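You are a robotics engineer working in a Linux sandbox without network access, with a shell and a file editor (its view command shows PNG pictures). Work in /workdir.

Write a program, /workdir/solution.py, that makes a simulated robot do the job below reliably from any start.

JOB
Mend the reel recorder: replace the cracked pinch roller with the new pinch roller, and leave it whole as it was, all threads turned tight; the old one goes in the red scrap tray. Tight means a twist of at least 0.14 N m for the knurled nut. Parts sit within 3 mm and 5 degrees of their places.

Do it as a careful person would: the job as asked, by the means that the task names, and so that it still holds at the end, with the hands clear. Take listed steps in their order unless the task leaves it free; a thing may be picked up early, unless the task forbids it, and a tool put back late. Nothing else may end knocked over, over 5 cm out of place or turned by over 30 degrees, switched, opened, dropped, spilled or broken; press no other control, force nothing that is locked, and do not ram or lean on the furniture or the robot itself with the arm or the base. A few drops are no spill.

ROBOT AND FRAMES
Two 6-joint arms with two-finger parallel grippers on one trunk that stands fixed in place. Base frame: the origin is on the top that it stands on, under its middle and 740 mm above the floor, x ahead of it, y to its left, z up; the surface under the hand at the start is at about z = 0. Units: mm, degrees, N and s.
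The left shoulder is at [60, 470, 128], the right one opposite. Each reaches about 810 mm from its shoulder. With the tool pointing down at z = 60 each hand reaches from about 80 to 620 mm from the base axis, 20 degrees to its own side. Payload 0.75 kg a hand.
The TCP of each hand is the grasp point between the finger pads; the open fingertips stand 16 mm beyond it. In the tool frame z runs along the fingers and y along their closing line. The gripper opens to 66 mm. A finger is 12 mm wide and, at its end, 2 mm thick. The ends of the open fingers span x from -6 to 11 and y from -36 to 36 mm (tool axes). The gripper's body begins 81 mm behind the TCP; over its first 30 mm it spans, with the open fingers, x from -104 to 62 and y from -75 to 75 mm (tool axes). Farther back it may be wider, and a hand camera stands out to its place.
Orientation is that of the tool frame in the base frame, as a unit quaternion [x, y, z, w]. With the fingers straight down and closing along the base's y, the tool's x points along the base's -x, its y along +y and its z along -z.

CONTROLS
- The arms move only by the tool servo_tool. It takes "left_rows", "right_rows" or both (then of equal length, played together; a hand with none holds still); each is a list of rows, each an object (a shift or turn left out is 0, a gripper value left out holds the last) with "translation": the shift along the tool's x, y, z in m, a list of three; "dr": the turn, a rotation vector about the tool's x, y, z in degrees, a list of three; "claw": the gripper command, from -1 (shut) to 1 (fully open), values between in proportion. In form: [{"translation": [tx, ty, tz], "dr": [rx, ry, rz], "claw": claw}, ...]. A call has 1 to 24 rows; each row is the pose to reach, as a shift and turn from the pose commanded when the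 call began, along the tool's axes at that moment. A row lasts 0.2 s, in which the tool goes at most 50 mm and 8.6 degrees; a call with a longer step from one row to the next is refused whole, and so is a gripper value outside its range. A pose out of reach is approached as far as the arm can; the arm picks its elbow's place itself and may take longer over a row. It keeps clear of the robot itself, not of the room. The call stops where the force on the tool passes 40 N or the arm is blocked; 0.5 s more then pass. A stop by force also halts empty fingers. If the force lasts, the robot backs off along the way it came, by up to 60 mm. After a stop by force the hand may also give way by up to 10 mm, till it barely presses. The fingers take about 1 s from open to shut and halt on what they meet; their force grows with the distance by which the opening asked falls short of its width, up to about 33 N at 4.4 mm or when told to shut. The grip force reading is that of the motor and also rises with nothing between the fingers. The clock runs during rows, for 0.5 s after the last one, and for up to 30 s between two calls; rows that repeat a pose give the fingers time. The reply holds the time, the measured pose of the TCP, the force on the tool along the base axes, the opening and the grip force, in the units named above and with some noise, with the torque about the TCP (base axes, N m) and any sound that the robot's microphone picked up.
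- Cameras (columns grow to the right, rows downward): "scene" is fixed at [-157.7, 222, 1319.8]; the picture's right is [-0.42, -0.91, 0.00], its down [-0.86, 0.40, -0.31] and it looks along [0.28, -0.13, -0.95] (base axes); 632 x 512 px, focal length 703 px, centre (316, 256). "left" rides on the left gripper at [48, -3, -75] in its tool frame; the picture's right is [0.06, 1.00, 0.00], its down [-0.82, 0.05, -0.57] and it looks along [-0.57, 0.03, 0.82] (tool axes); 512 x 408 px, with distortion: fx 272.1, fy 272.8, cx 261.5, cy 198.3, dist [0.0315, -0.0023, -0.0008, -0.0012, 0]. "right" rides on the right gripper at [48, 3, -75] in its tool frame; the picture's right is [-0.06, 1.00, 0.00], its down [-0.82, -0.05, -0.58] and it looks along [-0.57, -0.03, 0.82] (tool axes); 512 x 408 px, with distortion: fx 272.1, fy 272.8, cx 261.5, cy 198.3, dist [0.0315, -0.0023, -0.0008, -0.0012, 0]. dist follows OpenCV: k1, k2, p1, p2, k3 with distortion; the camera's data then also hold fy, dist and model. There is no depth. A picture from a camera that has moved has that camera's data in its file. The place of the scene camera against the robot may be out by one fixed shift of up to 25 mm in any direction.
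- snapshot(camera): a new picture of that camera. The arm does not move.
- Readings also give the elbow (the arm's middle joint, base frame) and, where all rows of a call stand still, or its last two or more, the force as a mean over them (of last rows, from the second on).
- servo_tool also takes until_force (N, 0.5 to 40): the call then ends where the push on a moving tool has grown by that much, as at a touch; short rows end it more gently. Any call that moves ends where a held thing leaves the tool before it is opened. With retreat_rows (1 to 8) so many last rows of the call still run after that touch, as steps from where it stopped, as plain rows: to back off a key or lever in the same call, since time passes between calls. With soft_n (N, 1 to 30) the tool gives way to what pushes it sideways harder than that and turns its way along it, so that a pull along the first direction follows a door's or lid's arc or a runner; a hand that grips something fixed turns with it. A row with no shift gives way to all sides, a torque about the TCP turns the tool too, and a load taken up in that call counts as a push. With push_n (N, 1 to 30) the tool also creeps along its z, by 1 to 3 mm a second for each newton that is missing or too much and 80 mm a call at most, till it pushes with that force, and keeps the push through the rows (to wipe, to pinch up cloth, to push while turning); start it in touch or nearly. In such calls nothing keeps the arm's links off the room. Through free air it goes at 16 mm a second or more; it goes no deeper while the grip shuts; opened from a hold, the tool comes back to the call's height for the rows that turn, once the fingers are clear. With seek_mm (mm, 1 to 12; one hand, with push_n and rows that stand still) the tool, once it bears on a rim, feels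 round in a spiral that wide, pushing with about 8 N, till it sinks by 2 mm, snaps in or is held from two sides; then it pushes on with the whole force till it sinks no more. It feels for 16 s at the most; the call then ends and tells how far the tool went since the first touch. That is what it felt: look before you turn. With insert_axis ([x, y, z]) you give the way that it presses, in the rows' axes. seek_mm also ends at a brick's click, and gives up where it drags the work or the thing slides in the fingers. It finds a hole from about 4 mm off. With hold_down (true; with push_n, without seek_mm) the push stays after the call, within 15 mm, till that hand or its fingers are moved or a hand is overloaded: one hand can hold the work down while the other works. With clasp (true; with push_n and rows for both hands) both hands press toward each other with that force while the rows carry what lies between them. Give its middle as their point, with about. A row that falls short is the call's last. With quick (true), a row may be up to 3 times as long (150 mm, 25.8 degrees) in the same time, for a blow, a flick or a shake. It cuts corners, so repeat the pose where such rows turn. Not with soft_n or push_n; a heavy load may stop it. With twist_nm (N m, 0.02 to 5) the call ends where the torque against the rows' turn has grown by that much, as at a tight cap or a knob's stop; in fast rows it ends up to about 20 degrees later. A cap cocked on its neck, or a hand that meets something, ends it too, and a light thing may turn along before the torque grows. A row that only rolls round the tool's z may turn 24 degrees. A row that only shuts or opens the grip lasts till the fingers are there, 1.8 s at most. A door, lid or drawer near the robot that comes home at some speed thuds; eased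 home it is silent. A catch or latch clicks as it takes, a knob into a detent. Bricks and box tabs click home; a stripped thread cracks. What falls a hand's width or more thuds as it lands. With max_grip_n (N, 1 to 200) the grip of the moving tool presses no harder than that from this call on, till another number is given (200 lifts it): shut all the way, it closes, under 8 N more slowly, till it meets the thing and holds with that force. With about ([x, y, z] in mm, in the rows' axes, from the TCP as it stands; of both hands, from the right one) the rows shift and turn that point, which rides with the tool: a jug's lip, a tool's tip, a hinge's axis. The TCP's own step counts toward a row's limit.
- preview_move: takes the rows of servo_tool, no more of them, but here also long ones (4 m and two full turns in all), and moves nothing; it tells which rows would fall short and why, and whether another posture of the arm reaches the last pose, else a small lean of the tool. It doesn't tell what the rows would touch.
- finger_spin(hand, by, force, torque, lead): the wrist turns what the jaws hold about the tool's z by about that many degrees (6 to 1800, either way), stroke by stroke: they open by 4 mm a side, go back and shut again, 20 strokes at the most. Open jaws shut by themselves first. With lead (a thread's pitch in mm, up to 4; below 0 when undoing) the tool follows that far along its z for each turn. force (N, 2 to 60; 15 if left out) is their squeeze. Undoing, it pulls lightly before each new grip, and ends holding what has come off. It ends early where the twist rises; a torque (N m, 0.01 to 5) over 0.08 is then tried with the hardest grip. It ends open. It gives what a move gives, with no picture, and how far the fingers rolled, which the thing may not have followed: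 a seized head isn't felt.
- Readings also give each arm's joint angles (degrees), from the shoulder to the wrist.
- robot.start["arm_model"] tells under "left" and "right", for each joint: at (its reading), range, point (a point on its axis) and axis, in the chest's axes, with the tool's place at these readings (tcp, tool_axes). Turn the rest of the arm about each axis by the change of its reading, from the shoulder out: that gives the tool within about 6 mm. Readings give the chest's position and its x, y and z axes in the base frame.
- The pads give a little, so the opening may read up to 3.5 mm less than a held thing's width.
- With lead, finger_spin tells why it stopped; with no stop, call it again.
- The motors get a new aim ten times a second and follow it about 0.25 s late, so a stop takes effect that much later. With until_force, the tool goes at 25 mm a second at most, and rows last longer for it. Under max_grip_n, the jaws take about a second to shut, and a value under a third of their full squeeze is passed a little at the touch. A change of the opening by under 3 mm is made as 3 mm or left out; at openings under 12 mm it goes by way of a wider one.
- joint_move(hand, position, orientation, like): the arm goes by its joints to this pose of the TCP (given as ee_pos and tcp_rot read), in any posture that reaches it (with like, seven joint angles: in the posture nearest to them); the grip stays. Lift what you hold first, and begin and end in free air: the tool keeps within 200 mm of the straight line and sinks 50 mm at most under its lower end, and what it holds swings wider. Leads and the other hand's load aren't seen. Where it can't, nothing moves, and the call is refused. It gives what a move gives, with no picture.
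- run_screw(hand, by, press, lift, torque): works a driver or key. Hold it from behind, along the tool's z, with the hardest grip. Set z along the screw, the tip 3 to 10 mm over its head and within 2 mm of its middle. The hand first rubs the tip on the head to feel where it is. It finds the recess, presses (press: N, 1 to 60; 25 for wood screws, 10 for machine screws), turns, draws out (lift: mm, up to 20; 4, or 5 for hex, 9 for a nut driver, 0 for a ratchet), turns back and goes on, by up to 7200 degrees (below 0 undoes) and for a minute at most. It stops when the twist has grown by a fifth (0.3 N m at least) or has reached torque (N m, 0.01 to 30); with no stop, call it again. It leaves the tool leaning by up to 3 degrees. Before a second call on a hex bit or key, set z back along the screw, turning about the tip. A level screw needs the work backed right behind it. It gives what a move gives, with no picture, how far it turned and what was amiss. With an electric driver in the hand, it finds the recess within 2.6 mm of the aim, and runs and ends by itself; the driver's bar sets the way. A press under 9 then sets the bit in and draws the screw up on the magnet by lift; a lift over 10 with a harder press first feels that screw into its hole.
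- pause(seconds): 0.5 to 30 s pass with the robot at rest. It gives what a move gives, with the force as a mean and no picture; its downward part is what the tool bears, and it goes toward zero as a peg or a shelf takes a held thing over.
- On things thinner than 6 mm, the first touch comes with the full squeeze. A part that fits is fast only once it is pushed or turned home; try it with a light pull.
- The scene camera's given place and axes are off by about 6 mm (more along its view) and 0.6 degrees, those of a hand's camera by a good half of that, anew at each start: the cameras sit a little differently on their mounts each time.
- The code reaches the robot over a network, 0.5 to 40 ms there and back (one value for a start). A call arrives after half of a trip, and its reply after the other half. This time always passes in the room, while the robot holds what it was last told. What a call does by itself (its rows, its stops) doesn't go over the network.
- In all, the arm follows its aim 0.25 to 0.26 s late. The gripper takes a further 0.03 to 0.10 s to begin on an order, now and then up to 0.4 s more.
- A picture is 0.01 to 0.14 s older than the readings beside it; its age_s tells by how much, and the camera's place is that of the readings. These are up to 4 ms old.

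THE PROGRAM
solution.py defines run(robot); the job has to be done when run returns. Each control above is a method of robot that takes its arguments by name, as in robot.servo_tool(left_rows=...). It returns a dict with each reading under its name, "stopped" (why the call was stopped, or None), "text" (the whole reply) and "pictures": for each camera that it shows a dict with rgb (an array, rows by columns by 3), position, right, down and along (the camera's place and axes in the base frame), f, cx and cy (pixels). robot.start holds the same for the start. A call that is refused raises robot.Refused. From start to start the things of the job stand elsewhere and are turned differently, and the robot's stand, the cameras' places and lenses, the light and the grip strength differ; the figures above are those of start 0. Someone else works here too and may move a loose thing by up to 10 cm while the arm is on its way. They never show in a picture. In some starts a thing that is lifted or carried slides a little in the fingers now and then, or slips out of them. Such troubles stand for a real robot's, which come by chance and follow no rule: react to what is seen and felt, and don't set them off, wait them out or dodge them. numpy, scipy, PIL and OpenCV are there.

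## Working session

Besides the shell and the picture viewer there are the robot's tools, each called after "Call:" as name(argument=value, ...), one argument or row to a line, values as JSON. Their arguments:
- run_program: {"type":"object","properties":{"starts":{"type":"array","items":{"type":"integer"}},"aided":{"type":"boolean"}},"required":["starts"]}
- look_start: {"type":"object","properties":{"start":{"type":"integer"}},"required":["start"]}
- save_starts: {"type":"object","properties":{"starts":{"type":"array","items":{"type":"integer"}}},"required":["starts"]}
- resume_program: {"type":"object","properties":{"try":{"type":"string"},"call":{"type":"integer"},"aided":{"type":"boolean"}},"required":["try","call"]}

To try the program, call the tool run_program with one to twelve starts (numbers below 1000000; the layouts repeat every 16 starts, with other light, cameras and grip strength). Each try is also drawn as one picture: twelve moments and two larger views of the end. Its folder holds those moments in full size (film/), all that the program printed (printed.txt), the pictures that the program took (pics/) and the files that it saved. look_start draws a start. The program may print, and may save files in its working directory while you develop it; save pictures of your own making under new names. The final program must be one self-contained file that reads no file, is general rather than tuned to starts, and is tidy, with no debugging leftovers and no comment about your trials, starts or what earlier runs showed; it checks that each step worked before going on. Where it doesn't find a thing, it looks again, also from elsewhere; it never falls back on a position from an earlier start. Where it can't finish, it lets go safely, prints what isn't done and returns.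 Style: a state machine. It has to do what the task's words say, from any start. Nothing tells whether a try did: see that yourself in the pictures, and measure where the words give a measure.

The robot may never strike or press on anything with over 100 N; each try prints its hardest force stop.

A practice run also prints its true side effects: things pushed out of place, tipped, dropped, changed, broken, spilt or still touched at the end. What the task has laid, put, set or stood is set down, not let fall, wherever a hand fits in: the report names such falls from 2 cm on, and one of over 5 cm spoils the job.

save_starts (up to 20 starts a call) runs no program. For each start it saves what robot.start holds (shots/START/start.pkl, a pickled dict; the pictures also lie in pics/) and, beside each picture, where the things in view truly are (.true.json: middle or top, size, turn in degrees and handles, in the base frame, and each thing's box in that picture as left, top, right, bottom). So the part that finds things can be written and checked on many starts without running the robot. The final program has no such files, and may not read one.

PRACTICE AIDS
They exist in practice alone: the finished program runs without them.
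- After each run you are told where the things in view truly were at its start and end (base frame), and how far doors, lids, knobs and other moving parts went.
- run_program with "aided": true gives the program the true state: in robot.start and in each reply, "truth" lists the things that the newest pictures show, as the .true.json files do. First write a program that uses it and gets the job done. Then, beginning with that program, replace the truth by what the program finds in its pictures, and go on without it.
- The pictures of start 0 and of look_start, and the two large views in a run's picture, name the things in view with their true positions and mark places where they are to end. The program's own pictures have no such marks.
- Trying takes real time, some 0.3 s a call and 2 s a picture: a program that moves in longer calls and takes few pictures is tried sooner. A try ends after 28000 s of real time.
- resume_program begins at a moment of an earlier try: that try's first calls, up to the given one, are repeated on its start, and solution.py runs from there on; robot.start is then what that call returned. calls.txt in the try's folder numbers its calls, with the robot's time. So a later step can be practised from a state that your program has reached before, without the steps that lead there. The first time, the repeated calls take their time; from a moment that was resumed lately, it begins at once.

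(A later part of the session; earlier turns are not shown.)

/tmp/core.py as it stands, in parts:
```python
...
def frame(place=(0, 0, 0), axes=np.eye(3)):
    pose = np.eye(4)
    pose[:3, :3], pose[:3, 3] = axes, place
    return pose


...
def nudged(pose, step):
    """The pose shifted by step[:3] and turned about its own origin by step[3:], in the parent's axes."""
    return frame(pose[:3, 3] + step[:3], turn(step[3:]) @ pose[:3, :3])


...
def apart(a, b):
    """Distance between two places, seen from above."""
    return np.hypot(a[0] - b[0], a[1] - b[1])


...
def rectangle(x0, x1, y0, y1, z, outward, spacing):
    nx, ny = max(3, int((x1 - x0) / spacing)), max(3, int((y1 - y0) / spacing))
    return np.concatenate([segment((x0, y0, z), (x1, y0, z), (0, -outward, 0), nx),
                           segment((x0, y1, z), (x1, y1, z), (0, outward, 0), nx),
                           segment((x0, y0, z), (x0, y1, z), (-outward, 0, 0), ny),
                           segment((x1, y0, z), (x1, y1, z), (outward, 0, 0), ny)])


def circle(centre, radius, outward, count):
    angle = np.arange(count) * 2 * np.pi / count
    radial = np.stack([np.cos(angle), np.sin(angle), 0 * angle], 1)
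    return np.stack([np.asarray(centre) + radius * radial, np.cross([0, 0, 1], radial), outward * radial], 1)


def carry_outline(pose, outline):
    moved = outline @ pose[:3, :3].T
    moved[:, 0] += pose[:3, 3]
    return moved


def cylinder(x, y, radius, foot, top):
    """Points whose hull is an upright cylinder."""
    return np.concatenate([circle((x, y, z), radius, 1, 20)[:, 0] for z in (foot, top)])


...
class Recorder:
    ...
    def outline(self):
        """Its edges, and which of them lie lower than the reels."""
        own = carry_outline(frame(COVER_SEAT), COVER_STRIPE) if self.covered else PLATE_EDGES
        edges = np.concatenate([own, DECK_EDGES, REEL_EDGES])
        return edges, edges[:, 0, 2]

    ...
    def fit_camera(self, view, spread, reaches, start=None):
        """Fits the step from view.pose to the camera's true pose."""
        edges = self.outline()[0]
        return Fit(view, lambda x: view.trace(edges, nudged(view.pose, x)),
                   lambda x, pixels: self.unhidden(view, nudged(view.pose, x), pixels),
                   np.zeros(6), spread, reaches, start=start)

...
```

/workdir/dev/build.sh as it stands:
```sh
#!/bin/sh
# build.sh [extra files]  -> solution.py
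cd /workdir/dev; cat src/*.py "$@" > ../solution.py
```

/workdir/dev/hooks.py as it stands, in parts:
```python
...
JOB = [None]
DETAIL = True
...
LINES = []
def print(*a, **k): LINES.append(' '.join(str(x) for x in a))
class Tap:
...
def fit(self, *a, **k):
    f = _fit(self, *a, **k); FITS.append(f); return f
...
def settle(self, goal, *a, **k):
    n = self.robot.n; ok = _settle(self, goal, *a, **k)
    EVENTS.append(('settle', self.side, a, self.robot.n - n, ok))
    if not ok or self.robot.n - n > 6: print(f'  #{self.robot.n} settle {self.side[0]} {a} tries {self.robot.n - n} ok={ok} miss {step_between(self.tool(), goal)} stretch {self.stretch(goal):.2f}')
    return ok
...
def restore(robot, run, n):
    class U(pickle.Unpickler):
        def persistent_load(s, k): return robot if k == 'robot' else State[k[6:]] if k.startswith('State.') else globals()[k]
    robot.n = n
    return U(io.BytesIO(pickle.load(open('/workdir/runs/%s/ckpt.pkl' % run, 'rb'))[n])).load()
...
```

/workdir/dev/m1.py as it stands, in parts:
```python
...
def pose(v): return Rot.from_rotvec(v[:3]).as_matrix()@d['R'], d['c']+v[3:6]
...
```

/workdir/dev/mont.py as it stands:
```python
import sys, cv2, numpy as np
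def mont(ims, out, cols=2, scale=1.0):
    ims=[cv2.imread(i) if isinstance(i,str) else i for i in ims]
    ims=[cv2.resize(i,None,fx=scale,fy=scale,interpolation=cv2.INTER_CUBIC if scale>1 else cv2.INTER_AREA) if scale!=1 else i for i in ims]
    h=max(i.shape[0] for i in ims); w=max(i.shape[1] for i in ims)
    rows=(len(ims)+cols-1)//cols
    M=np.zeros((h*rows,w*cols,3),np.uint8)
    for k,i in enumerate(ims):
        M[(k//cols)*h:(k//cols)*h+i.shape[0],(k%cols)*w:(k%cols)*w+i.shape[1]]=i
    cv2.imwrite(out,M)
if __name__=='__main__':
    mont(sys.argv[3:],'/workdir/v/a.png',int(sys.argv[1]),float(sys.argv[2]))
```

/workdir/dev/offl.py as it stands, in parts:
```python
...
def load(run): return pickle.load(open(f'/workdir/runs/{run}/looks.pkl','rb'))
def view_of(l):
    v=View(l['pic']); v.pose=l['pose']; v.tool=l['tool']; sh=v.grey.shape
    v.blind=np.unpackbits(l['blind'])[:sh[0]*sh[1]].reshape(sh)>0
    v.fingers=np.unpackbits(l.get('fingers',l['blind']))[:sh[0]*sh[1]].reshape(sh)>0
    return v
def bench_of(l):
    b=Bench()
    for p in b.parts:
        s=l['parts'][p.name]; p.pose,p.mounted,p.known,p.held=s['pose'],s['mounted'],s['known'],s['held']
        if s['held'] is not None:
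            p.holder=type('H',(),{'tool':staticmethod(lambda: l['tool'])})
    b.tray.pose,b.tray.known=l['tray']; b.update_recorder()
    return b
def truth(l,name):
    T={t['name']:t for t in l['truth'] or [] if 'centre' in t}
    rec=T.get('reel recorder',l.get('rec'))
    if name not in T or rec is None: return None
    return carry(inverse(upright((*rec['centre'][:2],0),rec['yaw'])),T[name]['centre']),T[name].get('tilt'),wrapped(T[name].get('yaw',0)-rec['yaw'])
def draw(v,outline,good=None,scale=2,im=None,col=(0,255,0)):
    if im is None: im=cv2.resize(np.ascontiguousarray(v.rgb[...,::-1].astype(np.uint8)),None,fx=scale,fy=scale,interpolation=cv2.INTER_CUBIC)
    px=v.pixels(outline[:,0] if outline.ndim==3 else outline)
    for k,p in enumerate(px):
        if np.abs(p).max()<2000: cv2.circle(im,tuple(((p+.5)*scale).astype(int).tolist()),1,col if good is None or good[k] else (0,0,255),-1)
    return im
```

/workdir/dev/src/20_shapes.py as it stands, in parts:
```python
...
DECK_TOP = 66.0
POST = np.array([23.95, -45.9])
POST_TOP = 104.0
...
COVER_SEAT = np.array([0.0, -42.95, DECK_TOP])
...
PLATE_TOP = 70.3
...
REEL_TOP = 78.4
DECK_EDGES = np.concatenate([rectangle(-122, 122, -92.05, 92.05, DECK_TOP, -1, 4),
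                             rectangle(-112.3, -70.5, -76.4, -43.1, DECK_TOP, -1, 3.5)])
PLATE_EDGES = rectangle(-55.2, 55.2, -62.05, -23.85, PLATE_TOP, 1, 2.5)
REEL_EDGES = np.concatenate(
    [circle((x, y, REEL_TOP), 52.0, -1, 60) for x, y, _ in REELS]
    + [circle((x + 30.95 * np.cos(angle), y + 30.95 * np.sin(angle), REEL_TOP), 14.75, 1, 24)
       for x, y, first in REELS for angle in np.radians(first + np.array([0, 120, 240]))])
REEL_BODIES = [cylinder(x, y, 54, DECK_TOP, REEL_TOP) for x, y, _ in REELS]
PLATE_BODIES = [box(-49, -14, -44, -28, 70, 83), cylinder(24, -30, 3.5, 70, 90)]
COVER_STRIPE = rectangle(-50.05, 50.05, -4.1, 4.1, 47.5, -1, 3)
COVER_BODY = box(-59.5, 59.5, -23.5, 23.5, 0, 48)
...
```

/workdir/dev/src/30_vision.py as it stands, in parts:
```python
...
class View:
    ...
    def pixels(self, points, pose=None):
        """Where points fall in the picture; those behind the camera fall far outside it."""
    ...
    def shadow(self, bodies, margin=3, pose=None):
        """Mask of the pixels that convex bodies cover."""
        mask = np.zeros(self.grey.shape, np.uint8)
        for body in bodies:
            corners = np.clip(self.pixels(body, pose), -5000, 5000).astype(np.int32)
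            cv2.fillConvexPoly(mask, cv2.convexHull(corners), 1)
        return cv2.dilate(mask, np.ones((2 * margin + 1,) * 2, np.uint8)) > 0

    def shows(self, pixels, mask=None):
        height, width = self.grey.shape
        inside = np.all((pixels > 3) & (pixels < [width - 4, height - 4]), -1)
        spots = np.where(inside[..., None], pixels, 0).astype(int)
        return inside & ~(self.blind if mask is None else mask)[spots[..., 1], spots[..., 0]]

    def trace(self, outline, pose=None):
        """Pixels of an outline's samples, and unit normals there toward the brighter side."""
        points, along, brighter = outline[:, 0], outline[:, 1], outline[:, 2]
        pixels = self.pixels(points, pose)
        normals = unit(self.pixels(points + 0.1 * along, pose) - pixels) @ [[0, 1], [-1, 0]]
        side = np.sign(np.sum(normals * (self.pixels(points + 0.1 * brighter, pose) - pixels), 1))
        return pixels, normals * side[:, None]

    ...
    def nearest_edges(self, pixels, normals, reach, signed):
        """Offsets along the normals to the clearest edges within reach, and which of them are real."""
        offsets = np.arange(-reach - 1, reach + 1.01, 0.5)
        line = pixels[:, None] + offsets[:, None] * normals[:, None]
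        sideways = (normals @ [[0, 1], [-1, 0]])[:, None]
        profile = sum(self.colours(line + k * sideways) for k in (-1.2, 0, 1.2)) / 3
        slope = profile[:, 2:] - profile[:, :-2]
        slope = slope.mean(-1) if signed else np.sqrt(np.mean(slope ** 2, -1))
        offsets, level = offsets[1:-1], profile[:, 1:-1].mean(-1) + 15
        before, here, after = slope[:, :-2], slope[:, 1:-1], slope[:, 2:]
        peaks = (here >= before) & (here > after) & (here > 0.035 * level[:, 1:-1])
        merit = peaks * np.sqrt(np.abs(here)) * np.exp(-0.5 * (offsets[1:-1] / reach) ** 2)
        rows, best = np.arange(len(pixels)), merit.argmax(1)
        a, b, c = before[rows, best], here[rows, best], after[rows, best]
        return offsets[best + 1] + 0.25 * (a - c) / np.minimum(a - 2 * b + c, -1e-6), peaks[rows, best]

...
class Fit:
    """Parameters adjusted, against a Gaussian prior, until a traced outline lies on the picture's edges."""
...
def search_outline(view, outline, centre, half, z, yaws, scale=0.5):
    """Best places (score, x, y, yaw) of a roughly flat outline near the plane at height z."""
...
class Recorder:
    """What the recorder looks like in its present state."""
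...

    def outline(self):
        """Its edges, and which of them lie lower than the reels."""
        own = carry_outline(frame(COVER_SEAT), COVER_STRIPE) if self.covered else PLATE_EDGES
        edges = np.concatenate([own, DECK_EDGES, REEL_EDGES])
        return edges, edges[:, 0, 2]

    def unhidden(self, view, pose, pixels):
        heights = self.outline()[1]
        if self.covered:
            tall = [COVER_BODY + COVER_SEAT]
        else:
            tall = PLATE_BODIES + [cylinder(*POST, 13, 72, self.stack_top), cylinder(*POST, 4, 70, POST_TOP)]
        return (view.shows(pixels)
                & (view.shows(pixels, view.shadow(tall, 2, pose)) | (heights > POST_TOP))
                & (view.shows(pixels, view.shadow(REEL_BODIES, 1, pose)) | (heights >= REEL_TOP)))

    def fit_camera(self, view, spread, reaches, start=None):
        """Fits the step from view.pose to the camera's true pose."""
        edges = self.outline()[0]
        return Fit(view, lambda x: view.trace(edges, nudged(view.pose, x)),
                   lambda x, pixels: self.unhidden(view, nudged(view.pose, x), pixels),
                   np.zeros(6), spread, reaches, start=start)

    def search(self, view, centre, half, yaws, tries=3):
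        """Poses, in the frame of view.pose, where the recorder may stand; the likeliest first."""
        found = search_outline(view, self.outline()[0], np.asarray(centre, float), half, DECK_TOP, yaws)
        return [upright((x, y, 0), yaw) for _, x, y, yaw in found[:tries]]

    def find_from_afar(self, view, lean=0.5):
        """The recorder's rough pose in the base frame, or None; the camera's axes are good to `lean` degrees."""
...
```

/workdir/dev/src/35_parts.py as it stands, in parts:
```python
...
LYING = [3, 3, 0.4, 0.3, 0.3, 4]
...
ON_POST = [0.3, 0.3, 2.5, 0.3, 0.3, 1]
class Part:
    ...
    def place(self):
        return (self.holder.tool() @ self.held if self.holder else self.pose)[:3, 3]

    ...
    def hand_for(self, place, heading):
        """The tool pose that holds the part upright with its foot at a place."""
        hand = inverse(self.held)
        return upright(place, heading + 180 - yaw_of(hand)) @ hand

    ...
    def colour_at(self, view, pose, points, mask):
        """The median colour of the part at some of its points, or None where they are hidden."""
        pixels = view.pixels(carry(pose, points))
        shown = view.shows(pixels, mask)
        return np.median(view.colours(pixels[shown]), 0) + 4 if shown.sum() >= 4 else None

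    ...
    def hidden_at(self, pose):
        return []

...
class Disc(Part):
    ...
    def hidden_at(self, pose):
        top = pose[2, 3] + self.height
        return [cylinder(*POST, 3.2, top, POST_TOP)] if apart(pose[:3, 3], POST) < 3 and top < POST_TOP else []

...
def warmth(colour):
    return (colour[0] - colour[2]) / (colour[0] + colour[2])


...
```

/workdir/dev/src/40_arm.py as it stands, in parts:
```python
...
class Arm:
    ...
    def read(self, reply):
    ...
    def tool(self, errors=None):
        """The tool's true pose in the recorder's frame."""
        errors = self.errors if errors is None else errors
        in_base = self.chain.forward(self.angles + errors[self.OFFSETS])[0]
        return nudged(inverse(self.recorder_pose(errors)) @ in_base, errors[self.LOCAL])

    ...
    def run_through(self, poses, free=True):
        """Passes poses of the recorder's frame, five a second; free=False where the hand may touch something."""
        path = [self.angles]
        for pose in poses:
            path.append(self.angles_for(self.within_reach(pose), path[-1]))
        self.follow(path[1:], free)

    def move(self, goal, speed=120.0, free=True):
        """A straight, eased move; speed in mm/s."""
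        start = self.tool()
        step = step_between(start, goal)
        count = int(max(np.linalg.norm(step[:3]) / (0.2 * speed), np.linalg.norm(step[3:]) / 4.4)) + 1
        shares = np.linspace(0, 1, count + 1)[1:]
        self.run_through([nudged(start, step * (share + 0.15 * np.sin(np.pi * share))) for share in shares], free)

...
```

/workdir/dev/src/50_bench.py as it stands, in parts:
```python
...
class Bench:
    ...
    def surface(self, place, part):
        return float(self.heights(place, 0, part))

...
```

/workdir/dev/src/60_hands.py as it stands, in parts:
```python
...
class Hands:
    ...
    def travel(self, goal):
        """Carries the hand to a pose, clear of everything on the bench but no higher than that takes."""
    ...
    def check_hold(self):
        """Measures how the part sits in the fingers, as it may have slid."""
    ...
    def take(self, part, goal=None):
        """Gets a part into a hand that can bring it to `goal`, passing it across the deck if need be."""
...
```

```bash
cd /workdir/dev; cat > t_rec.py <<'E'
from offl import *
from mont import mont
ims=[]
for a in sys.argv[1:]:
    run,n=a.split(':'); l=[l for l in load(run) if l['n']==int(n)][0]
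    v=view_of(l); b=bench_of(l); rec=b.recorder; rec.covered,rec.stack_top=l['covered'],l['stack_top']
    f=rec.fit_camera(v,[2,2,2,.5,.5,.5],(4,3,2)); print(a,f.count,f.share,f.x)
    v.pose=nudged(v.pose,f.x); e=rec.outline()[0]
    ims.append(draw(v,e[f.seen],f.matched[f.seen],1.5))
mont(ims,'/workdir/v/a.png',2,1)
E
python3 t_rec.py 022_start6:221 022_start6:497 022_start1:197 022_start2:446; grep -h " hand " ../runs/022*/log.txt | awk -F'[][]' '{split($2,a," "); if (a[3]>2||a[3]<-2||a[1]>2||a[1]<-2) print}' | cut -c1-140; grep -h "twists\|snap'" -A1 ../runs/022*/log.txt | cut -c1-150
```

```text
022_start6:221 84 0.42 [ 0.4   1.42  2.42 -1.05  0.6  -0.27]
022_start6:497 181 0.9095477386934674 [-0.05 -0.01 -0.02 -0.02  0.   -0.05]
022_start1:197 117 0.582089552238806 [-0.17 -0.08 -0.14  0.07 -0.06 -0.04]
022_start2:446 65 0.9558823529411765 [-0.33  0.41 -0.5  -0.05  0.11  0.11]
  #42 hand head co ok d=[ 0.8  0.2  4.9 -0.1  0.9 -0.1] n=149 s=0.97 fits=6 err [ 0.3 -0.3 -0.3] tilt 1 open 44.0
  #446 hand head co ok d=[-3.4  0.1 15.1 -0.3 -0.2  0.4] n=147 s=0.90 fits=6 err [-5.1  0.2 -0.6] tilt 0 open 44.5
twists [0.36] [0.06, 0.02, 0.11, 0.04, 0.08, 0.08, 0.06, 0.04, 0.06, 0.06, 0.08, 0.05]
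  #435 find knurled ok [ 23.9 -45.9  96.1] n=76 s=0.78 fits=3 err [0.1 0.7 0.6] tilt 0 cpu 0.0
--
twists [0.18, 0.22, 0.24] [0.06, 0.07, 0.06, 0.06, 0.05, 0.06, 0.06, 0.06, 0.07, 0.1, 0.06]
  #429 find knurled ok [ 23.9 -45.9  96.1] n=79 s=0.81 fits=3 err [0.4 0.5 0.6] tilt 0 cpu 0.0
--
  #465 TEXT ['heard: snap']
  #465 press 16 moved [-0.4  0.1 -0.7] F [5.8, 13.0, 18.8]
--
twists [0.2, 0.18, 0.22, 0.22, 0.46] [0.06, 0.09, 0.06, 0.05, 0.03, 0.07, -0.0, 0.08, 0.06, -0.0, 0.04]
  #398 find knurled ok [ 23.9 -45.9  95.9] n=72 s=0.74 fits=3 err [-0.5 -0.   0.4] tilt 0 cpu 0.0
--
  #423 TEXT ['heard: snap']
  #423 press 16 moved [-0.3  0.5 -0.8] F [3.5, 5.8, 20.4]
--
twists [0.2, 0.24, 0.21, 0.21, 0.5] [0.06, 0.09, 0.05, 0.07, 0.05, 0.05, 0.05, 0.12, 0.08, 0.03, 0.08]
  #495 find knurled ok [ 23.9 -45.9  95.7] n=81 s=0.83 fits=3 err [-0.9  0.   0.2] tilt 0 cpu 0.0
--
  #518 TEXT ['heard: snap']
  #518 press 12 moved [ 0.2 -0.2 -0.8] F [2.2, 8.6, 19.6]
```

View /workdir/v/a.png

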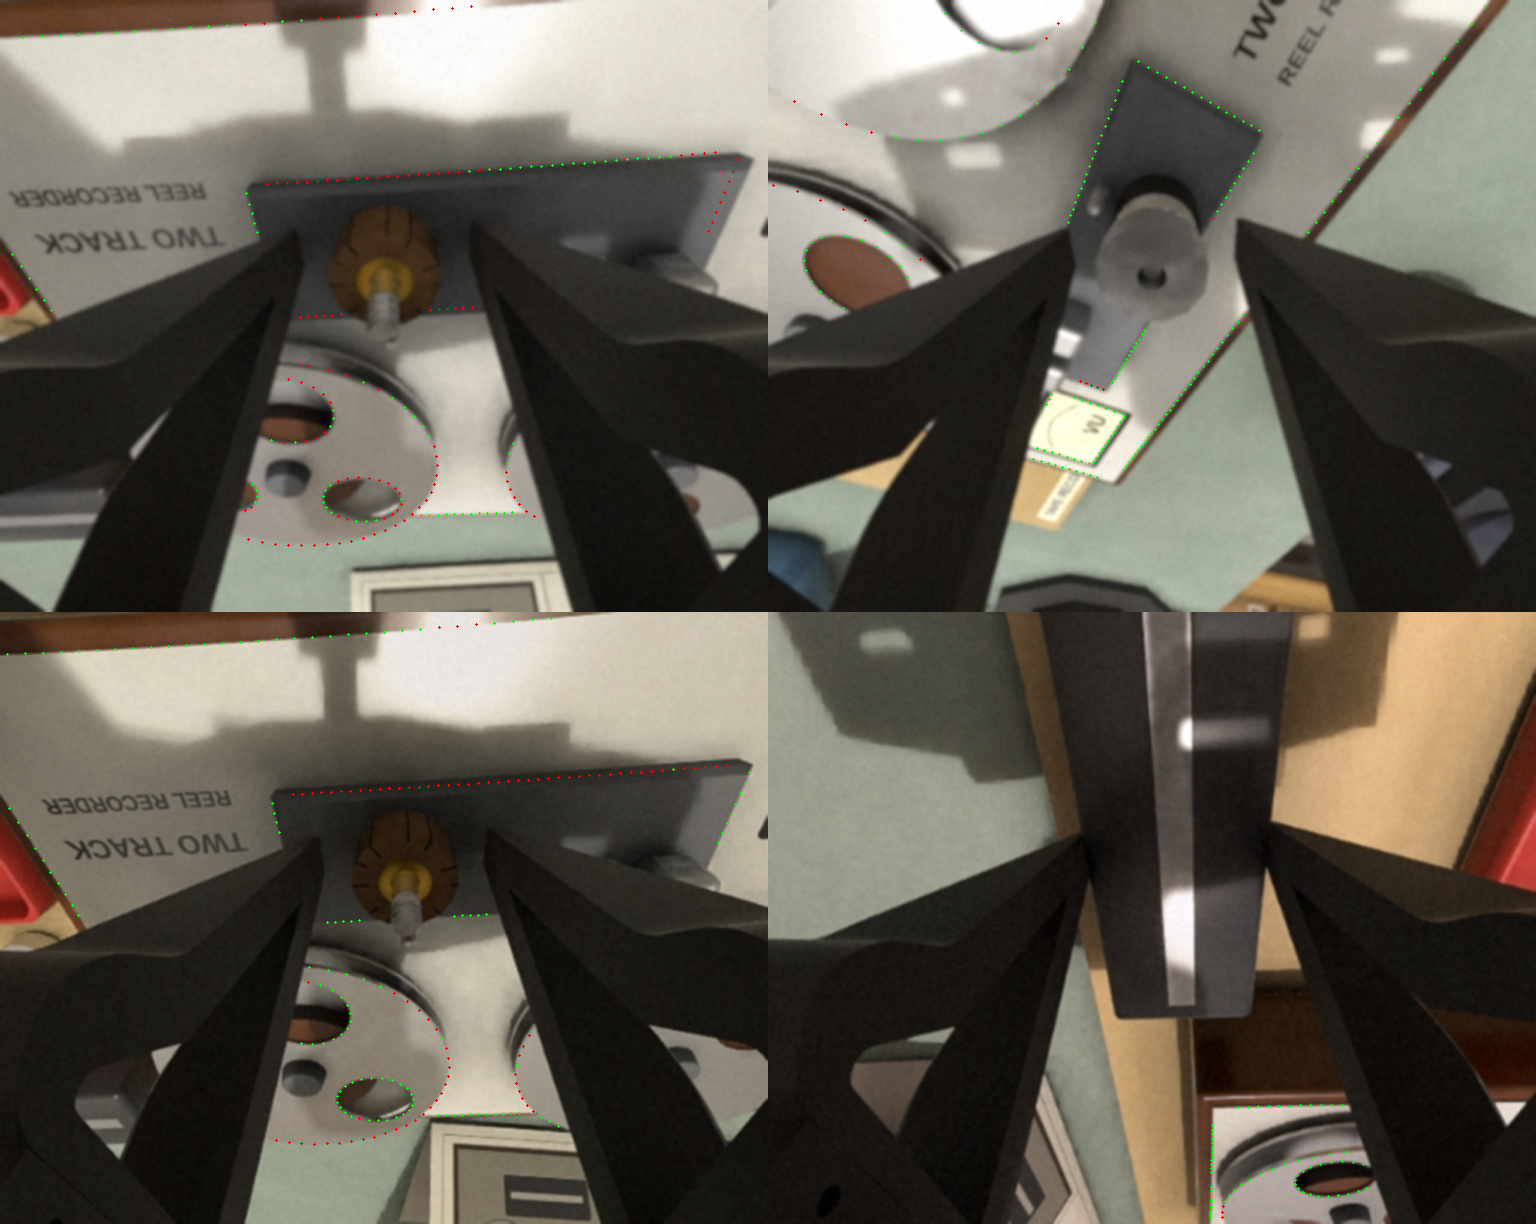

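```bash
cd /workdir/dev; python3 - <<'E'
p='src/20_shapes.py'; s=open(p).read()
s=s.replace("PLATE_EDGES = rectangle(-55.2, 55.2, -62.05, -23.85, PLATE_TOP, 1, 2.5)","PLATE_EDGES = np.concatenate([rectangle(-55.2, 55.2, -62.05, -23.85, z, 1, 2.5) for z in (PLATE_TOP, DECK_TOP)])")
open(p,'w').write(s)
p='src/30_vision.py'; s=open(p).read()
s=s.replace("slope = slope.mean(-1) if signed else np.sqrt(np.mean(slope ** 2, -1))","slope = np.where(np.reshape(signed, (-1, 1)), slope.mean(-1), np.sqrt(np.mean(slope ** 2, -1)))")
old=s[s.index("    def outline(self):"):s.index("    def search(self, view")]
new='''    def outline(self):
        own = carry_outline(frame(COVER_SEAT), COVER_STRIPE) if self.covered else PLATE_EDGES
        return np.concatenate([own, DECK_EDGES, REEL_EDGES])

    def unhidden(self, view, pose, pixels):
        edges = self.outline()
        heights = edges[:, 0, 2]
        if self.covered:
            tall = [COVER_BODY + COVER_SEAT]
        else:
            tall = PLATE_BODIES + [cylinder(*POST, 13, 72, self.stack_top), cylinder(*POST, 4, 70, POST_TOP)]
        shown = (view.shows(pixels)
                 & (view.shows(pixels, view.shadow(tall, 2, pose)) | (heights > POST_TOP))
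                 & (view.shows(pixels, view.shadow(REEL_BODIES, 1, pose)) | (heights >= REEL_TOP)))
        if not self.covered:
            # The dark head plate stands out by its foot on the near sides and by its top on the far ones.
            plate = slice(len(PLATE_EDGES))
            near = np.sum(edges[plate, 2] * (pose[:3, 3] - edges[plate, 0]), 1) > 0
            shown[plate] &= near == (heights[plate] == DECK_TOP)
        return shown

    def fit_camera(self, view, spread, reaches, start=None):
        """Fits the step from view.pose to the camera's true pose."""
        edges = self.outline()
        return Fit(view, lambda x: view.trace(edges, nudged(view.pose, x)),
                   lambda x, pixels: self.unhidden(view, nudged(view.pose, x), pixels),
                   np.zeros(6), spread, reaches, signed=edges[:, 0, 2] != REEL_TOP, start=start)

'''
s=s.replace(old,new).replace("search_outline(view, self.outline()[0],","search_outline(view, self.outline(),")
open(p,'w').write(s)
E
sed -i 's/rec.outline()\[0\]/rec.outline()/' t_rec.py; python3 t_rec.py 022_start6:221 022_start1:197 022_start5:262 022_start5:279 2>&1 | tail -4
cat > t_plate.py <<'E'
from offl import *
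from scipy.optimize import least_squares
# residuals of each edge group in close views
import glob
res={}
for run in ['022_start%d'%k for k in (1,3,4,5,6)]:
    sh=[]
    for l in load(run):
        if l['covered'] or l['count']<60: continue
        v=view_of(l); rec=Recorder(); rec.covered,rec.stack_top=False,l['stack_top']
        f=rec.fit_camera(v,[2,2,2,.5,.5,.5],(4,3,2)); sh.append((f.share,*f.x[:3]))
        v.pose=nudged(v.pose,f.x); e=rec.outline(); px,nm=v.trace(e); off,real=v.nearest_edges(px,nm,3,e[:,0,2]!=REEL_TOP)
        mm=np.sum((v.pixels(e[:,0]+e[:,2])-px)*nm,1)
        for k in np.flatnonzero(f.seen&real):
            key=('plate' if k<len(PLATE_EDGES) else 'deck' if k<len(PLATE_EDGES)+len(DECK_EDGES) else 'reel' if k<len(e)-144 else 'hole', e[k,0,2], tuple(e[k,2].round().astype(int)[:2].tolist()) if e[k,0,2]!=REEL_TOP else 0)
            res.setdefault(key,[]).append(off[k]/mm[k])
    sh=np.array(sh); print(run,len(sh),'share min/med',sh[:,0].min().round(2),np.median(sh[:,0]).round(2),'shift max',np.abs(sh[:,1:]).max(0))
for k in sorted(res,key=str): print(k,len(res[k]),np.percentile(res[k],[25,50,75]))
E
python3 t_plate.py
```

```text
  File "/workdir/dev/t_rec.py", line 5, in <module>
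    run,n=a.split(':'); l=[l for l in load(run) if l['n']==int(n)][0]
                          ~~~~~~~~~~~~~~~~~~~~~~~~~~~~~~~~~~~~~~~~^^^
IndexError: list index out of range
022_start1 54 share min/med 0.82 0.89 shift max [0.42 0.43 0.66]
022_start3 51 share min/med 0.82 0.92 shift max [0.81 1.67 1.12]
022_start4 50 share min/med 0.81 0.91 shift max [0.72 1.65 0.6 ]
022_start5 65 share min/med 0.83 0.92 shift max [0.84 2.02 0.35]
022_start6 81 share min/med 0.78 0.86 shift max [0.87 1.09 0.53]
('deck', np.float64(66.0), (-1, 0)) 5626 [-0.05 -0.    0.05]
('deck', np.float64(66.0), (0, -1)) 3829 [-0.07  0.01  0.09]
('deck', np.float64(66.0), (0, 1)) 10014 [-0.04 -0.    0.03]
('deck', np.float64(66.0), (1, 0)) 2328 [-0.05  0.02  0.13]
('hole', np.float64(78.4), 0) 12409 [-0.21 -0.04  0.06]
('plate', np.float64(66.0), (-1, 0)) 81 [-0.35 -0.31 -0.25]
('plate', np.float64(66.0), (0, -1)) 8092 [-0.09 -0.01  0.04]
('plate', np.float64(66.0), (0, 1)) 607 [-0.12 -0.05  0.01]
('plate', np.float64(66.0), (1, 0)) 1125 [-0.59 -0.46 -0.24]
('plate', np.float64(70.3), (-1, 0)) 1306 [0.07 0.14 0.2 ]
('plate', np.float64(70.3), (0, -1)) 1849 [-0.05  0.02  0.12]
('plate', np.float64(70.3), (0, 1)) 3747 [-0.05  0.01  0.09]
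('plate', np.float64(70.3), (1, 0)) 1660 [-0.09 -0.03  0.01]
('reel', np.float64(78.4), 0) 10809 [-0.37 -0.04  0.12]
```

```bash
cd /workdir/dev; cat > t_disc.py <<'E'
from offl import *
rows={}; rad={}
for run in ['021_start0']+['022_start%d'%k for k in range(1,7)]:
    for l in load(run):
        b=None
        for c in l['calls']:
            if c[1] in ('head cover','red scrap tray'): continue
            t=truth(l,c[1])
            if t is None or t[1]>4: continue
            if b is None: b=bench_of(l); v=view_of(l)
            p=[p for p in b.parts if p.name==c[1]][0]
            foot=t[0]-[0,0,p.height/2]; on=apart(foot,POST)<2 and foot[2]<104
            if c[0]=='hand': pose=c[3]; pose=v.tool@p.held if apart(pose[:3,3],foot)>3 else pose; spread=[.5,.5,.5,.5,.5,.5]; kind='hand'
            elif on: pose=frame((*POST,foot[2])); spread=ON_POST; kind='post'
            else: pose=frame((*foot[:2],b.surface(foot,p))); spread=LYING; kind='lie'
            hid=p.hidden_at(pose); f=p.fit(v,pose,spread,(4,3,2),hid); mask=v.fingers|v.shadow(hid,2)
            hub,rim=(p.colour_at(v,f.pose,circle((0,0,p.height),r,1,24)[:,0],mask) for r in (4.8,8.3))
            if hub is None or rim is None: continue
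            rows.setdefault((p.name,kind),[]).append((f.count,f.share,warmth(hub),warmth(rim),warmth(hub)-warmth(rim),rim[0]/hub[0],hub[1]/hub[0],rim[1]/rim[0],f.good))
            if kind!='hand':
                e=carry_outline(f.pose,p.edges); px,nm=v.trace(e); off,real=v.nearest_edges(px,nm,3,False); mm=np.sum((v.pixels(e[:,0]+e[:,2])-px)*nm,1)
                near=np.sum(e[:,2]*(v.pose[:3,3]-e[:,0]),1)>0
                for k in np.flatnonzero(f.seen&real): rad.setdefault((p.name,kind,'top' if k<48 else 'inner' if k<80 else 'foot','near' if near[k] else 'far'),[]).append(off[k]/mm[k])
print('count share w_hub w_rim dw rim/hub g/r_hub g/r_rim good')
for k in sorted(rows):
    r=np.array(rows[k]); print(k,len(r)); print('   ',r.min(0)); print('   ',r.max(0))
for k in sorted(rad): print(k,len(rad[k]),np.percentile(rad[k],[25,50,75]))
E
python3 t_disc.py
```

```text
count share w_hub w_rim dw rim/hub g/r_hub g/r_rim good
('cracked pinch roller', 'hand') 14
    [60.    0.76  0.56  0.32  0.18  0.45  0.68  0.66  0.  ]
    [79.    0.98  0.72  0.47  0.31  0.89  0.79  0.77  1.  ]
('cracked pinch roller', 'lie') 131
    [86.    0.87  0.46  0.32  0.08  0.39  0.69  0.67  0.  ]
    [98.    0.99  0.69  0.44  0.3   1.12  0.81  0.77  1.  ]
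('cracked pinch roller', 'post') 55
    [63.    0.75  0.51  0.29  0.12  0.46  0.68  0.66  0.  ]
    [88.    0.99  0.69  0.46  0.29  1.04  0.8   0.78  1.  ]
('dust washer', 'hand') 32
    [54.    0.69  0.01  0.   -0.01  0.95  0.87  0.88  1.  ]
    [74.    0.99  0.14  0.13  0.01  1.05  1.01  1.02  1.  ]
('dust washer', 'lie') 25
    [20.    0.2   0.    0.   -0.    0.97  0.88  0.88  0.  ]
    [99.    1.    0.12  0.12  0.01  1.05  1.01  1.02  1.  ]
('dust washer', 'post') 32
    [41.    0.62 -0.   -0.   -0.01  1.06  0.89  0.89  1.  ]
    [63.    0.95  0.12  0.12  0.01  1.18  1.02  1.02  1.  ]
('knurled nut', 'hand') 32
    [39.    0.51 -0.02 -0.02 -0.01  0.83  0.88  0.87  1.  ]
    [74.    0.97  0.12  0.13  0.01  1.    1.03  1.03  1.  ]
('knurled nut', 'lie') 25
    [17.    0.18 -0.02 -0.02 -0.01  0.95  0.9   0.9   0.  ]
    [85.    0.88  0.1   0.1   0.01  1.06  1.03  1.03  1.  ]
('knurled nut', 'post') 174
    [48.    0.48 -0.02 -0.03 -0.01  0.93  0.88  0.88  0.  ]
    [93.    0.95  0.11  0.1   0.01  1.09  1.03  1.04  1.  ]
('new pinch roller', 'hand') 32
    [72.    0.94  0.59  0.01  0.49  0.15  0.69  0.85  1.  ]
    [80.    1.    0.71  0.16  0.63  0.26  0.77  1.02  1.  ]
('new pinch roller', 'lie') 29
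    [10.    0.1   0.22  0.01  0.19  0.18  0.61  0.86  0.  ]
    [94.    0.96  0.69  0.13  0.62  0.73  0.81  1.02  1.  ]
('new pinch roller', 'post') 6
    [67.    0.81  0.56  0.    0.51  0.24  0.71  0.89  1.  ]
    [79.    0.95  0.65  0.12  0.56  0.34  0.79  1.01  1.  ]
('cracked pinch roller', 'lie', 'foot', 'near') 2394 [-0.03  0.03  0.11]
('cracked pinch roller', 'lie', 'inner', 'far') 2227 [-0.07 -0.02  0.02]
('cracked pinch roller', 'lie', 'inner', 'near') 1964 [-0.13 -0.08 -0.04]
('cracked pinch roller', 'lie', 'top', 'far') 3525 [-0.03  0.04  0.14]
('cracked pinch roller', 'lie', 'top', 'near') 2687 [-0.02  0.03  0.07]
('cracked pinch roller', 'post', 'foot', 'near') 990 [-0.17 -0.04  0.08]
('cracked pinch roller', 'post', 'inner', 'far') 437 [-0.12 -0.06 -0.02]
('cracked pinch roller', 'post', 'inner', 'near') 814 [-0.14 -0.06 -0.01]
('cracked pinch roller', 'post', 'top', 'far') 1299 [-0.1  -0.03  0.03]
('cracked pinch roller', 'post', 'top', 'near') 1048 [-0.06  0.01  0.1 ]
('dust washer', 'lie', 'foot', 'near') 348 [-0.19 -0.05  0.  ]
('dust washer', 'lie', 'inner', 'far') 418 [0.04 0.1  0.14]
('dust washer', 'lie', 'inner', 'near') 354 [0.02 0.08 0.13]
('dust washer', 'lie', 'top', 'far') 666 [-0.04 -0.01  0.03]
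('dust washer', 'lie', 'top', 'near') 507 [-0.01  0.02  0.07]
('dust washer', 'post', 'foot', 'near') 593 [-0.05 -0.02  0.01]
('dust washer', 'post', 'top', 'far') 832 [-0.05 -0.01  0.03]
('dust washer', 'post', 'top', 'near') 527 [-0.03  0.06  0.32]
('knurled nut', 'lie', 'foot', 'near') 406 [-0.56 -0.38 -0.22]
('knurled nut', 'lie', 'inner', 'far') 416 [-0.05  0.01  0.04]
('knurled nut', 'lie', 'inner', 'near') 368 [-0.04  0.01  0.05]
('knurled nut', 'lie', 'top', 'far') 700 [-0.04  0.04  0.17]
('knurled nut', 'lie', 'top', 'near') 481 [0.01 0.11 0.25]
('knurled nut', 'post', 'foot', 'near') 3107 [-0.36 -0.12  0.26]
('knurled nut', 'post', 'inner', 'far') 2877 [0.01 0.03 0.06]
('knurled nut', 'post', 'inner', 'near') 2617 [0.02 0.06 0.1 ]
('knurled nut', 'post', 'top', 'far') 3870 [-0.07  0.01  0.13]
('knurled nut', 'post', 'top', 'near') 2689 [-0.05  0.07  0.28]
('new pinch roller', 'lie', 'foot', 'near') 463 [-0.07 -0.03 -0.01]
('new pinch roller', 'lie', 'inner', 'far') 498 [0.   0.04 0.08]
('new pinch roller', 'lie', 'inner', 'near') 389 [-0.02  0.01  0.05]
('new pinch roller', 'lie', 'top', 'far') 770 [-0.11 -0.06 -0.02]
('new pinch roller', 'lie', 'top', 'near') 458 [0.01 0.22 0.89]
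('new pinch roller', 'post', 'foot', 'near') 107 [-0.03  0.    0.04]
('new pinch roller', 'post', 'inner', 'far') 47 [-0.    0.03  0.06]
('new pinch roller', 'post', 'inner', 'near') 88 [-0.03  0.    0.03]
('new pinch roller', 'post', 'top', 'far') 134 [-0.04 -0.    0.02]
('new pinch roller', 'post', 'top', 'near') 83 [-0.02  0.08  0.33]
```

```bash
cd /workdir/dev; grep -h " lower " ../runs/022*/log.txt | grep -v "022_start5" | cut -c1-90 | awk '{$1=""; print}' | sort | uniq | head -40; cat > x1.py <<'E'
RESUME = ('022_start5', 215)
def run(robot):
    robot = Tap(robot); job = JOB[0] = restore(robot, *RESUME); H = job.hands; part = job.bench.new
    global DETAIL; DETAIL = False
    try:
        H.take(part, (*POST, POST_TOP)); arm = H.arm
        H.travel(part.hand_for((*POST, 118), 90)); H.check_hold()
        at = lambda x, y, z, h=90: part.hand_for((POST[0] + x, POST[1] + y, z), h)
        arm.move(at(0, 0, 107), 40); H.check_hold(); arm.settle(at(0, 0, 107), .4)
        arm.move(at(0, 0, 98), 20, free=False)
        rng = np.random.default_rng(0)
        def circ(z): arm.run_through([at(1.2 * np.cos(a), 1.2 * np.sin(a), z) for a in np.arange(9) * np.pi / 4], free=False)
        def twist(z): arm.run_through([at(0, 0, z, 90 + h) for h in (6, 12, 18, 12, 6, 0, -6, -12, -18, -12, -6, 0)], free=False)
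        def both(z): arm.run_through([at(r * np.cos(a), r * np.sin(a), z, 90 + h) for h, r, a in zip((6, 12, 18, 12, 6, 0, -6, -12, -18, -12, -6, 0), (1.5, 1.5, 0, 1.5, 1.5, 0, 1.5, 1.5, 0, 1.5, 1.5, 0), np.radians([0, 45, 0, 225, 270, 0, 90, 135, 0, 315, 180, 0]))], free=False)
        def peck(z):
            arm.move(at(0, 0, 97), 20, free=False); arm.settle(at(0, 0, 97), .3, 1.5, 1); arm.move(at(0, 0, z), 20, free=False)
        k = 0
        for trial in range(44):
            a = rng.uniform(0, 6.28); o = 1.2 * np.array([np.cos(a), np.sin(a)])
            arm.move(at(*o, 98), 25, free=False); arm.move(at(*o, 89), 20, free=False)
            p = part.place - (*POST, 0)
            if p[2] < 92.5: print('free', o, p); continue
            f = (twist, both, peck, circ)[k % 4]; k += 1; res = []
            for rep in range(3):
                f(89); res.append(round(part.place[2], 1))
                if part.place[2] < 92.5: break
            print('STUCK', o, p, f.__name__, res)
            H.check_hold()
    except Exception: print('CRASH', traceback.format_exc())
    finally: open('log.txt', 'w').write('\n'.join(LINES) + '\n')
E
./build.sh hooks.py x1.py
```

```text
 lower dust wa ok=True calls 3 off [ 0. -0.5 1.5]
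 lower dust wa ok=True calls 3 off [ 0. 0.6 -0.1]
 lower dust wa ok=True calls 3 off [-0.1 0.6 0.4]
 lower dust wa ok=True calls 3 off [0.5 0.1 0. ]
 lower dust wa ok=True calls 5 off [ 0.3 -0.3 -0.3]
 lower head co ok=True calls 1 off [-0.3 0.4 -0.1]
 lower head co ok=True calls 2 off [ 0.2 0.1 -0.2]
 lower head co ok=True calls 2 off [-0.5 -0.1 0.4]
 lower knurled ok=True calls 1 off [ 0.3 -0.3 1.4]
 lower knurled ok=True calls 1 off [ 0.6 -0.2 -0.6]
 lower knurled ok=True calls 1 off [-0.2 0.2 -0.8]
 lower knurled ok=True calls 1 off [-0.5 -0.2 -1.1]
 lower knurled ok=True calls 1 off [-0.6 -0.2 -1.2]
 lower new pin ok=False calls 3 off [-1.1 -0.1 29.5]
 lower new pin ok=False calls 4 off [-0.1 0.9 20.7]
 lower new pin ok=False calls 4 off [-0.2 0.6 20.4]
 lower new pin ok=False calls 4 off [-0.4 0.7 20.6]
 lower new pin ok=False calls 5 off [-0. -0.3 20.7]
 lower new pin ok=False calls 5 off [-0.2 1. 20.6]
 lower new pin ok=True calls 4 off [ 0.1 0.5 -0.5]
 lower new pin ok=True calls 4 off [-0.1 -0.4 -0.6]
 lower new pin ok=True calls 5 off [-0.4 0.2 -0.1]
 lower new pin ok=True calls 6 off [0.1 1.2 1. ]
 lower new pin ok=True calls 7 off [ 0.1 0.8 -0.1]
```

Call:
resume_program(
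  try="022_start5",
  call=215,
  aided=true,
)

```text
start 5: the program ran to its end; ended at 742 s after 349 calls; force stops 0; side effects: tr roller is still touched; picture: runs/023_start5/film.png
truly, at the start (base frame, mm): reel recorder middle [231.0, -46.0, 58.0], turned -82.0 degrees; new pinch roller middle [147.0, 134.0, 19.0], turned -82.0 degrees; head cover middle [189.0, -52.0, 90.0], turned -82.0 degrees; red scrap tray top [221.0, -269.0, 16.0], turned -82.0 degrees; recorder project board middle [249.0, -43.0, 6.0], turned -82.0 degrees; red scrap tray middle [221.0, -269.0, 22.0], turned -82.0 degrees; recorder leaflet middle [585.0, 61.0, 133.0], turned -85.0 degrees
truly, at the end (base frame, mm): reel recorder middle [232.0, -44.0, 58.0], turned -82.0 degrees; new pinch roller middle [189.0, -74.0, 97.0], turned -81.0 degrees; dust washer middle [297.0, -299.0, 16.0], turned -79.0 degrees; knurled nut middle [288.0, -239.0, 18.0], turned 165.0 degrees; head cover middle [363.0, -248.0, 36.0], turned -82.0 degrees; cracked pinch roller middle [222.0, -269.0, 23.0], turned -82.0 degrees; red scrap tray top [222.0, -268.0, 16.0], turned -82.0 degrees; recorder project board middle [249.0, -42.0, 6.0], turned -82.0 degrees; red scrap tray middle [222.0, -268.0, 22.0], turned -82.0 degrees; orange t-shirt middle [470.0, 444.0, 39.0], its own corners (two of the hem, then the upper outer ends) [[465.0, 363.0, 6.0], [447.0, 439.0, 5.0], [568.0, 460.0, 5.0], [397.0, 383.0, 7.0]], the middle of its top edge [523.0, 536.0, 6.0], 17% lying open; wash tub middle [480.0, 435.0, 43.0], turned -90.0 degrees; recorder leaflet middle [585.0, 61.0, 133.0], turned -85.0 degrees
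```

```bash
cd /workdir; grep "STUCK\|free\|CRASH" runs/023_start5/log.txt | cut -c1-110
```

```text
STUCK [-0.8 -0.9] [-0.5 -0.4 94.2] twist [np.float64(88.9)]
free [-0.1  1.2] [-0.2  0.1 90.4]
STUCK [1.2 0.3] [ 0.7  0.4 94.7] both [np.float64(88.2)]
STUCK [1.2 0.1] [ 0.4 -0.2 94.5] peck [np.float64(94.5), np.float64(94.6), np.float64(94.2)]
STUCK [ 0.5 -1.1] [-0.3 -0.6 94.7] circ [np.float64(94.6), np.float64(94.6), np.float64(89.8)]
STUCK [ 1.  -0.6] [ 0.5 -0.4 95.1] twist [np.float64(90.1)]
STUCK [-0.9 -0.7] [-0.9  0.1 94.6] both [np.float64(93.3), np.float64(89.6)]
STUCK [-0.2 -1.2] [-0.7 -0.2 94.9] peck [np.float64(94.8), np.float64(94.7), np.float64(88.0)]
STUCK [-1.2 -0.3] [-0.9  0.2 94.7] circ [np.float64(94.5), np.float64(94.6), np.float64(94.5)]
free [ 1.1 -0.5] [ 0.7 -0.2 90.4]
STUCK [ 0.5 -1.1] [-0.1 -0.6 94.7] twist [np.float64(89.7)]
STUCK [1.2 0. ] [ 0.4 -0.3 94.7] both [np.float64(88.6)]
STUCK [ 0.7 -0.9] [ 0.4 -0.4 94.7] peck [np.float64(95.0), np.float64(90.3)]
STUCK [1.2 0.3] [ 0.7  0.2 94.5] circ [np.float64(94.5), np.float64(94.5), np.float64(94.5)]
STUCK [-0.2 -1.2] [-0.4 -0.6 94.8] twist [np.float64(89.2)]
STUCK [0.5 1.1] [-0.   0.7 94.8] both [np.float64(89.7)]
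STUCK [ 0.8 -0.9] [ 0.1 -0.6 95. ] peck [np.float64(94.9), np.float64(90.5)]
STUCK [-1.2 -0.3] [-0.7  0.2 94.8] circ [np.float64(94.8), np.float64(94.8), np.float64(94.8)]
STUCK [-0.4  1.1] [-0.2  0.8 94.8] twist [np.float64(92.6), np.float64(89.8)]
free [-1.1  0.6] [-0.5  0.1 90.3]
STUCK [1.2 0.2] [ 0.4  0.3 94.8] both [np.float64(89.7)]
STUCK [0.9 0.8] [ 0.2  0.7 94.8] peck [np.float64(90.1)]
STUCK [-0.6 -1.1] [-0.3 -0.7 94.9] circ [np.float64(94.8), np.float64(94.8), np.float64(94.3)]
STUCK [-0.7 -1. ] [-0.7 -0.3 94.6] twist [np.float64(89.4)]
STUCK [-0.9 -0.8] [-0.6 -0.2 94.8] both [np.float64(88.7)]
STUCK [-0.9  0.8] [-0.4  0.7 94.6] peck [np.float64(90.0)]
STUCK [ 1.2 -0. ] [-0.1  0.3 94.7] circ [np.float64(94.7), np.float64(94.6), np.float64(94.6)]
STUCK [ 1.2 -0.1] [ 0.3  0.  94.9] twist [np.float64(89.1)]
free [-0.5 -1.1] [ 0.1 -0.4 90.7]
STUCK [-0.7 -1. ] [-0.8  0.3 94.7] both [np.float64(88.7)]
STUCK [-0.5 -1.1] [-0.3 -0.1 94.8] peck [np.float64(94.6), np.float64(94.6), np.float64(94.7)]
STUCK [-0.9  0.8] [-0.5  0.7 94.5] circ [np.float64(94.5), np.float64(94.3), np.float64(94.3)]
STUCK [0.8 0.9] [ 0.5  0.9 94.4] twist [np.float64(89.0)]
STUCK [-0.2 -1.2] [-0.  -0.1 94.7] both [np.float64(90.0)]
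STUCK [-1.2 -0.2] [-0.6 -0.1 94.7] peck [np.float64(94.7), np.float64(89.4)]
STUCK [-0.4  1.1] [-0.4  0.5 94.8] circ [np.float64(94.8), np.float64(94.8), np.float64(90.7)]
STUCK [-1.2  0.1] [-0.5 -0.  94.6] twist [np.float64(92.0)]
free [ 0.9 -0.8] [ 0.4  0.1 90. ]
STUCK [ 1.1 -0.5] [-0.2 -0.2 94.7] both [np.float64(88.0)]
STUCK [-0.8  0.9] [-0.4  0.3 94.9] peck [np.float64(89.3)]
STUCK [-1.1 -0.5] [-0.7 -0.3 94.6] circ [np.float64(94.6), np.float64(94.6), np.float64(94.6)]
STUCK [-0.5  1.1] [-0.5  0.6 94.7] twist [np.float64(92.7), np.float64(90.2)]
STUCK [-1.  -0.7] [-0.7 -0.3 94.7] both [np.float64(89.9)]
STUCK [-0.6  1. ] [-0.4  0.3 94.9] peck [np.float64(90.1)]
```

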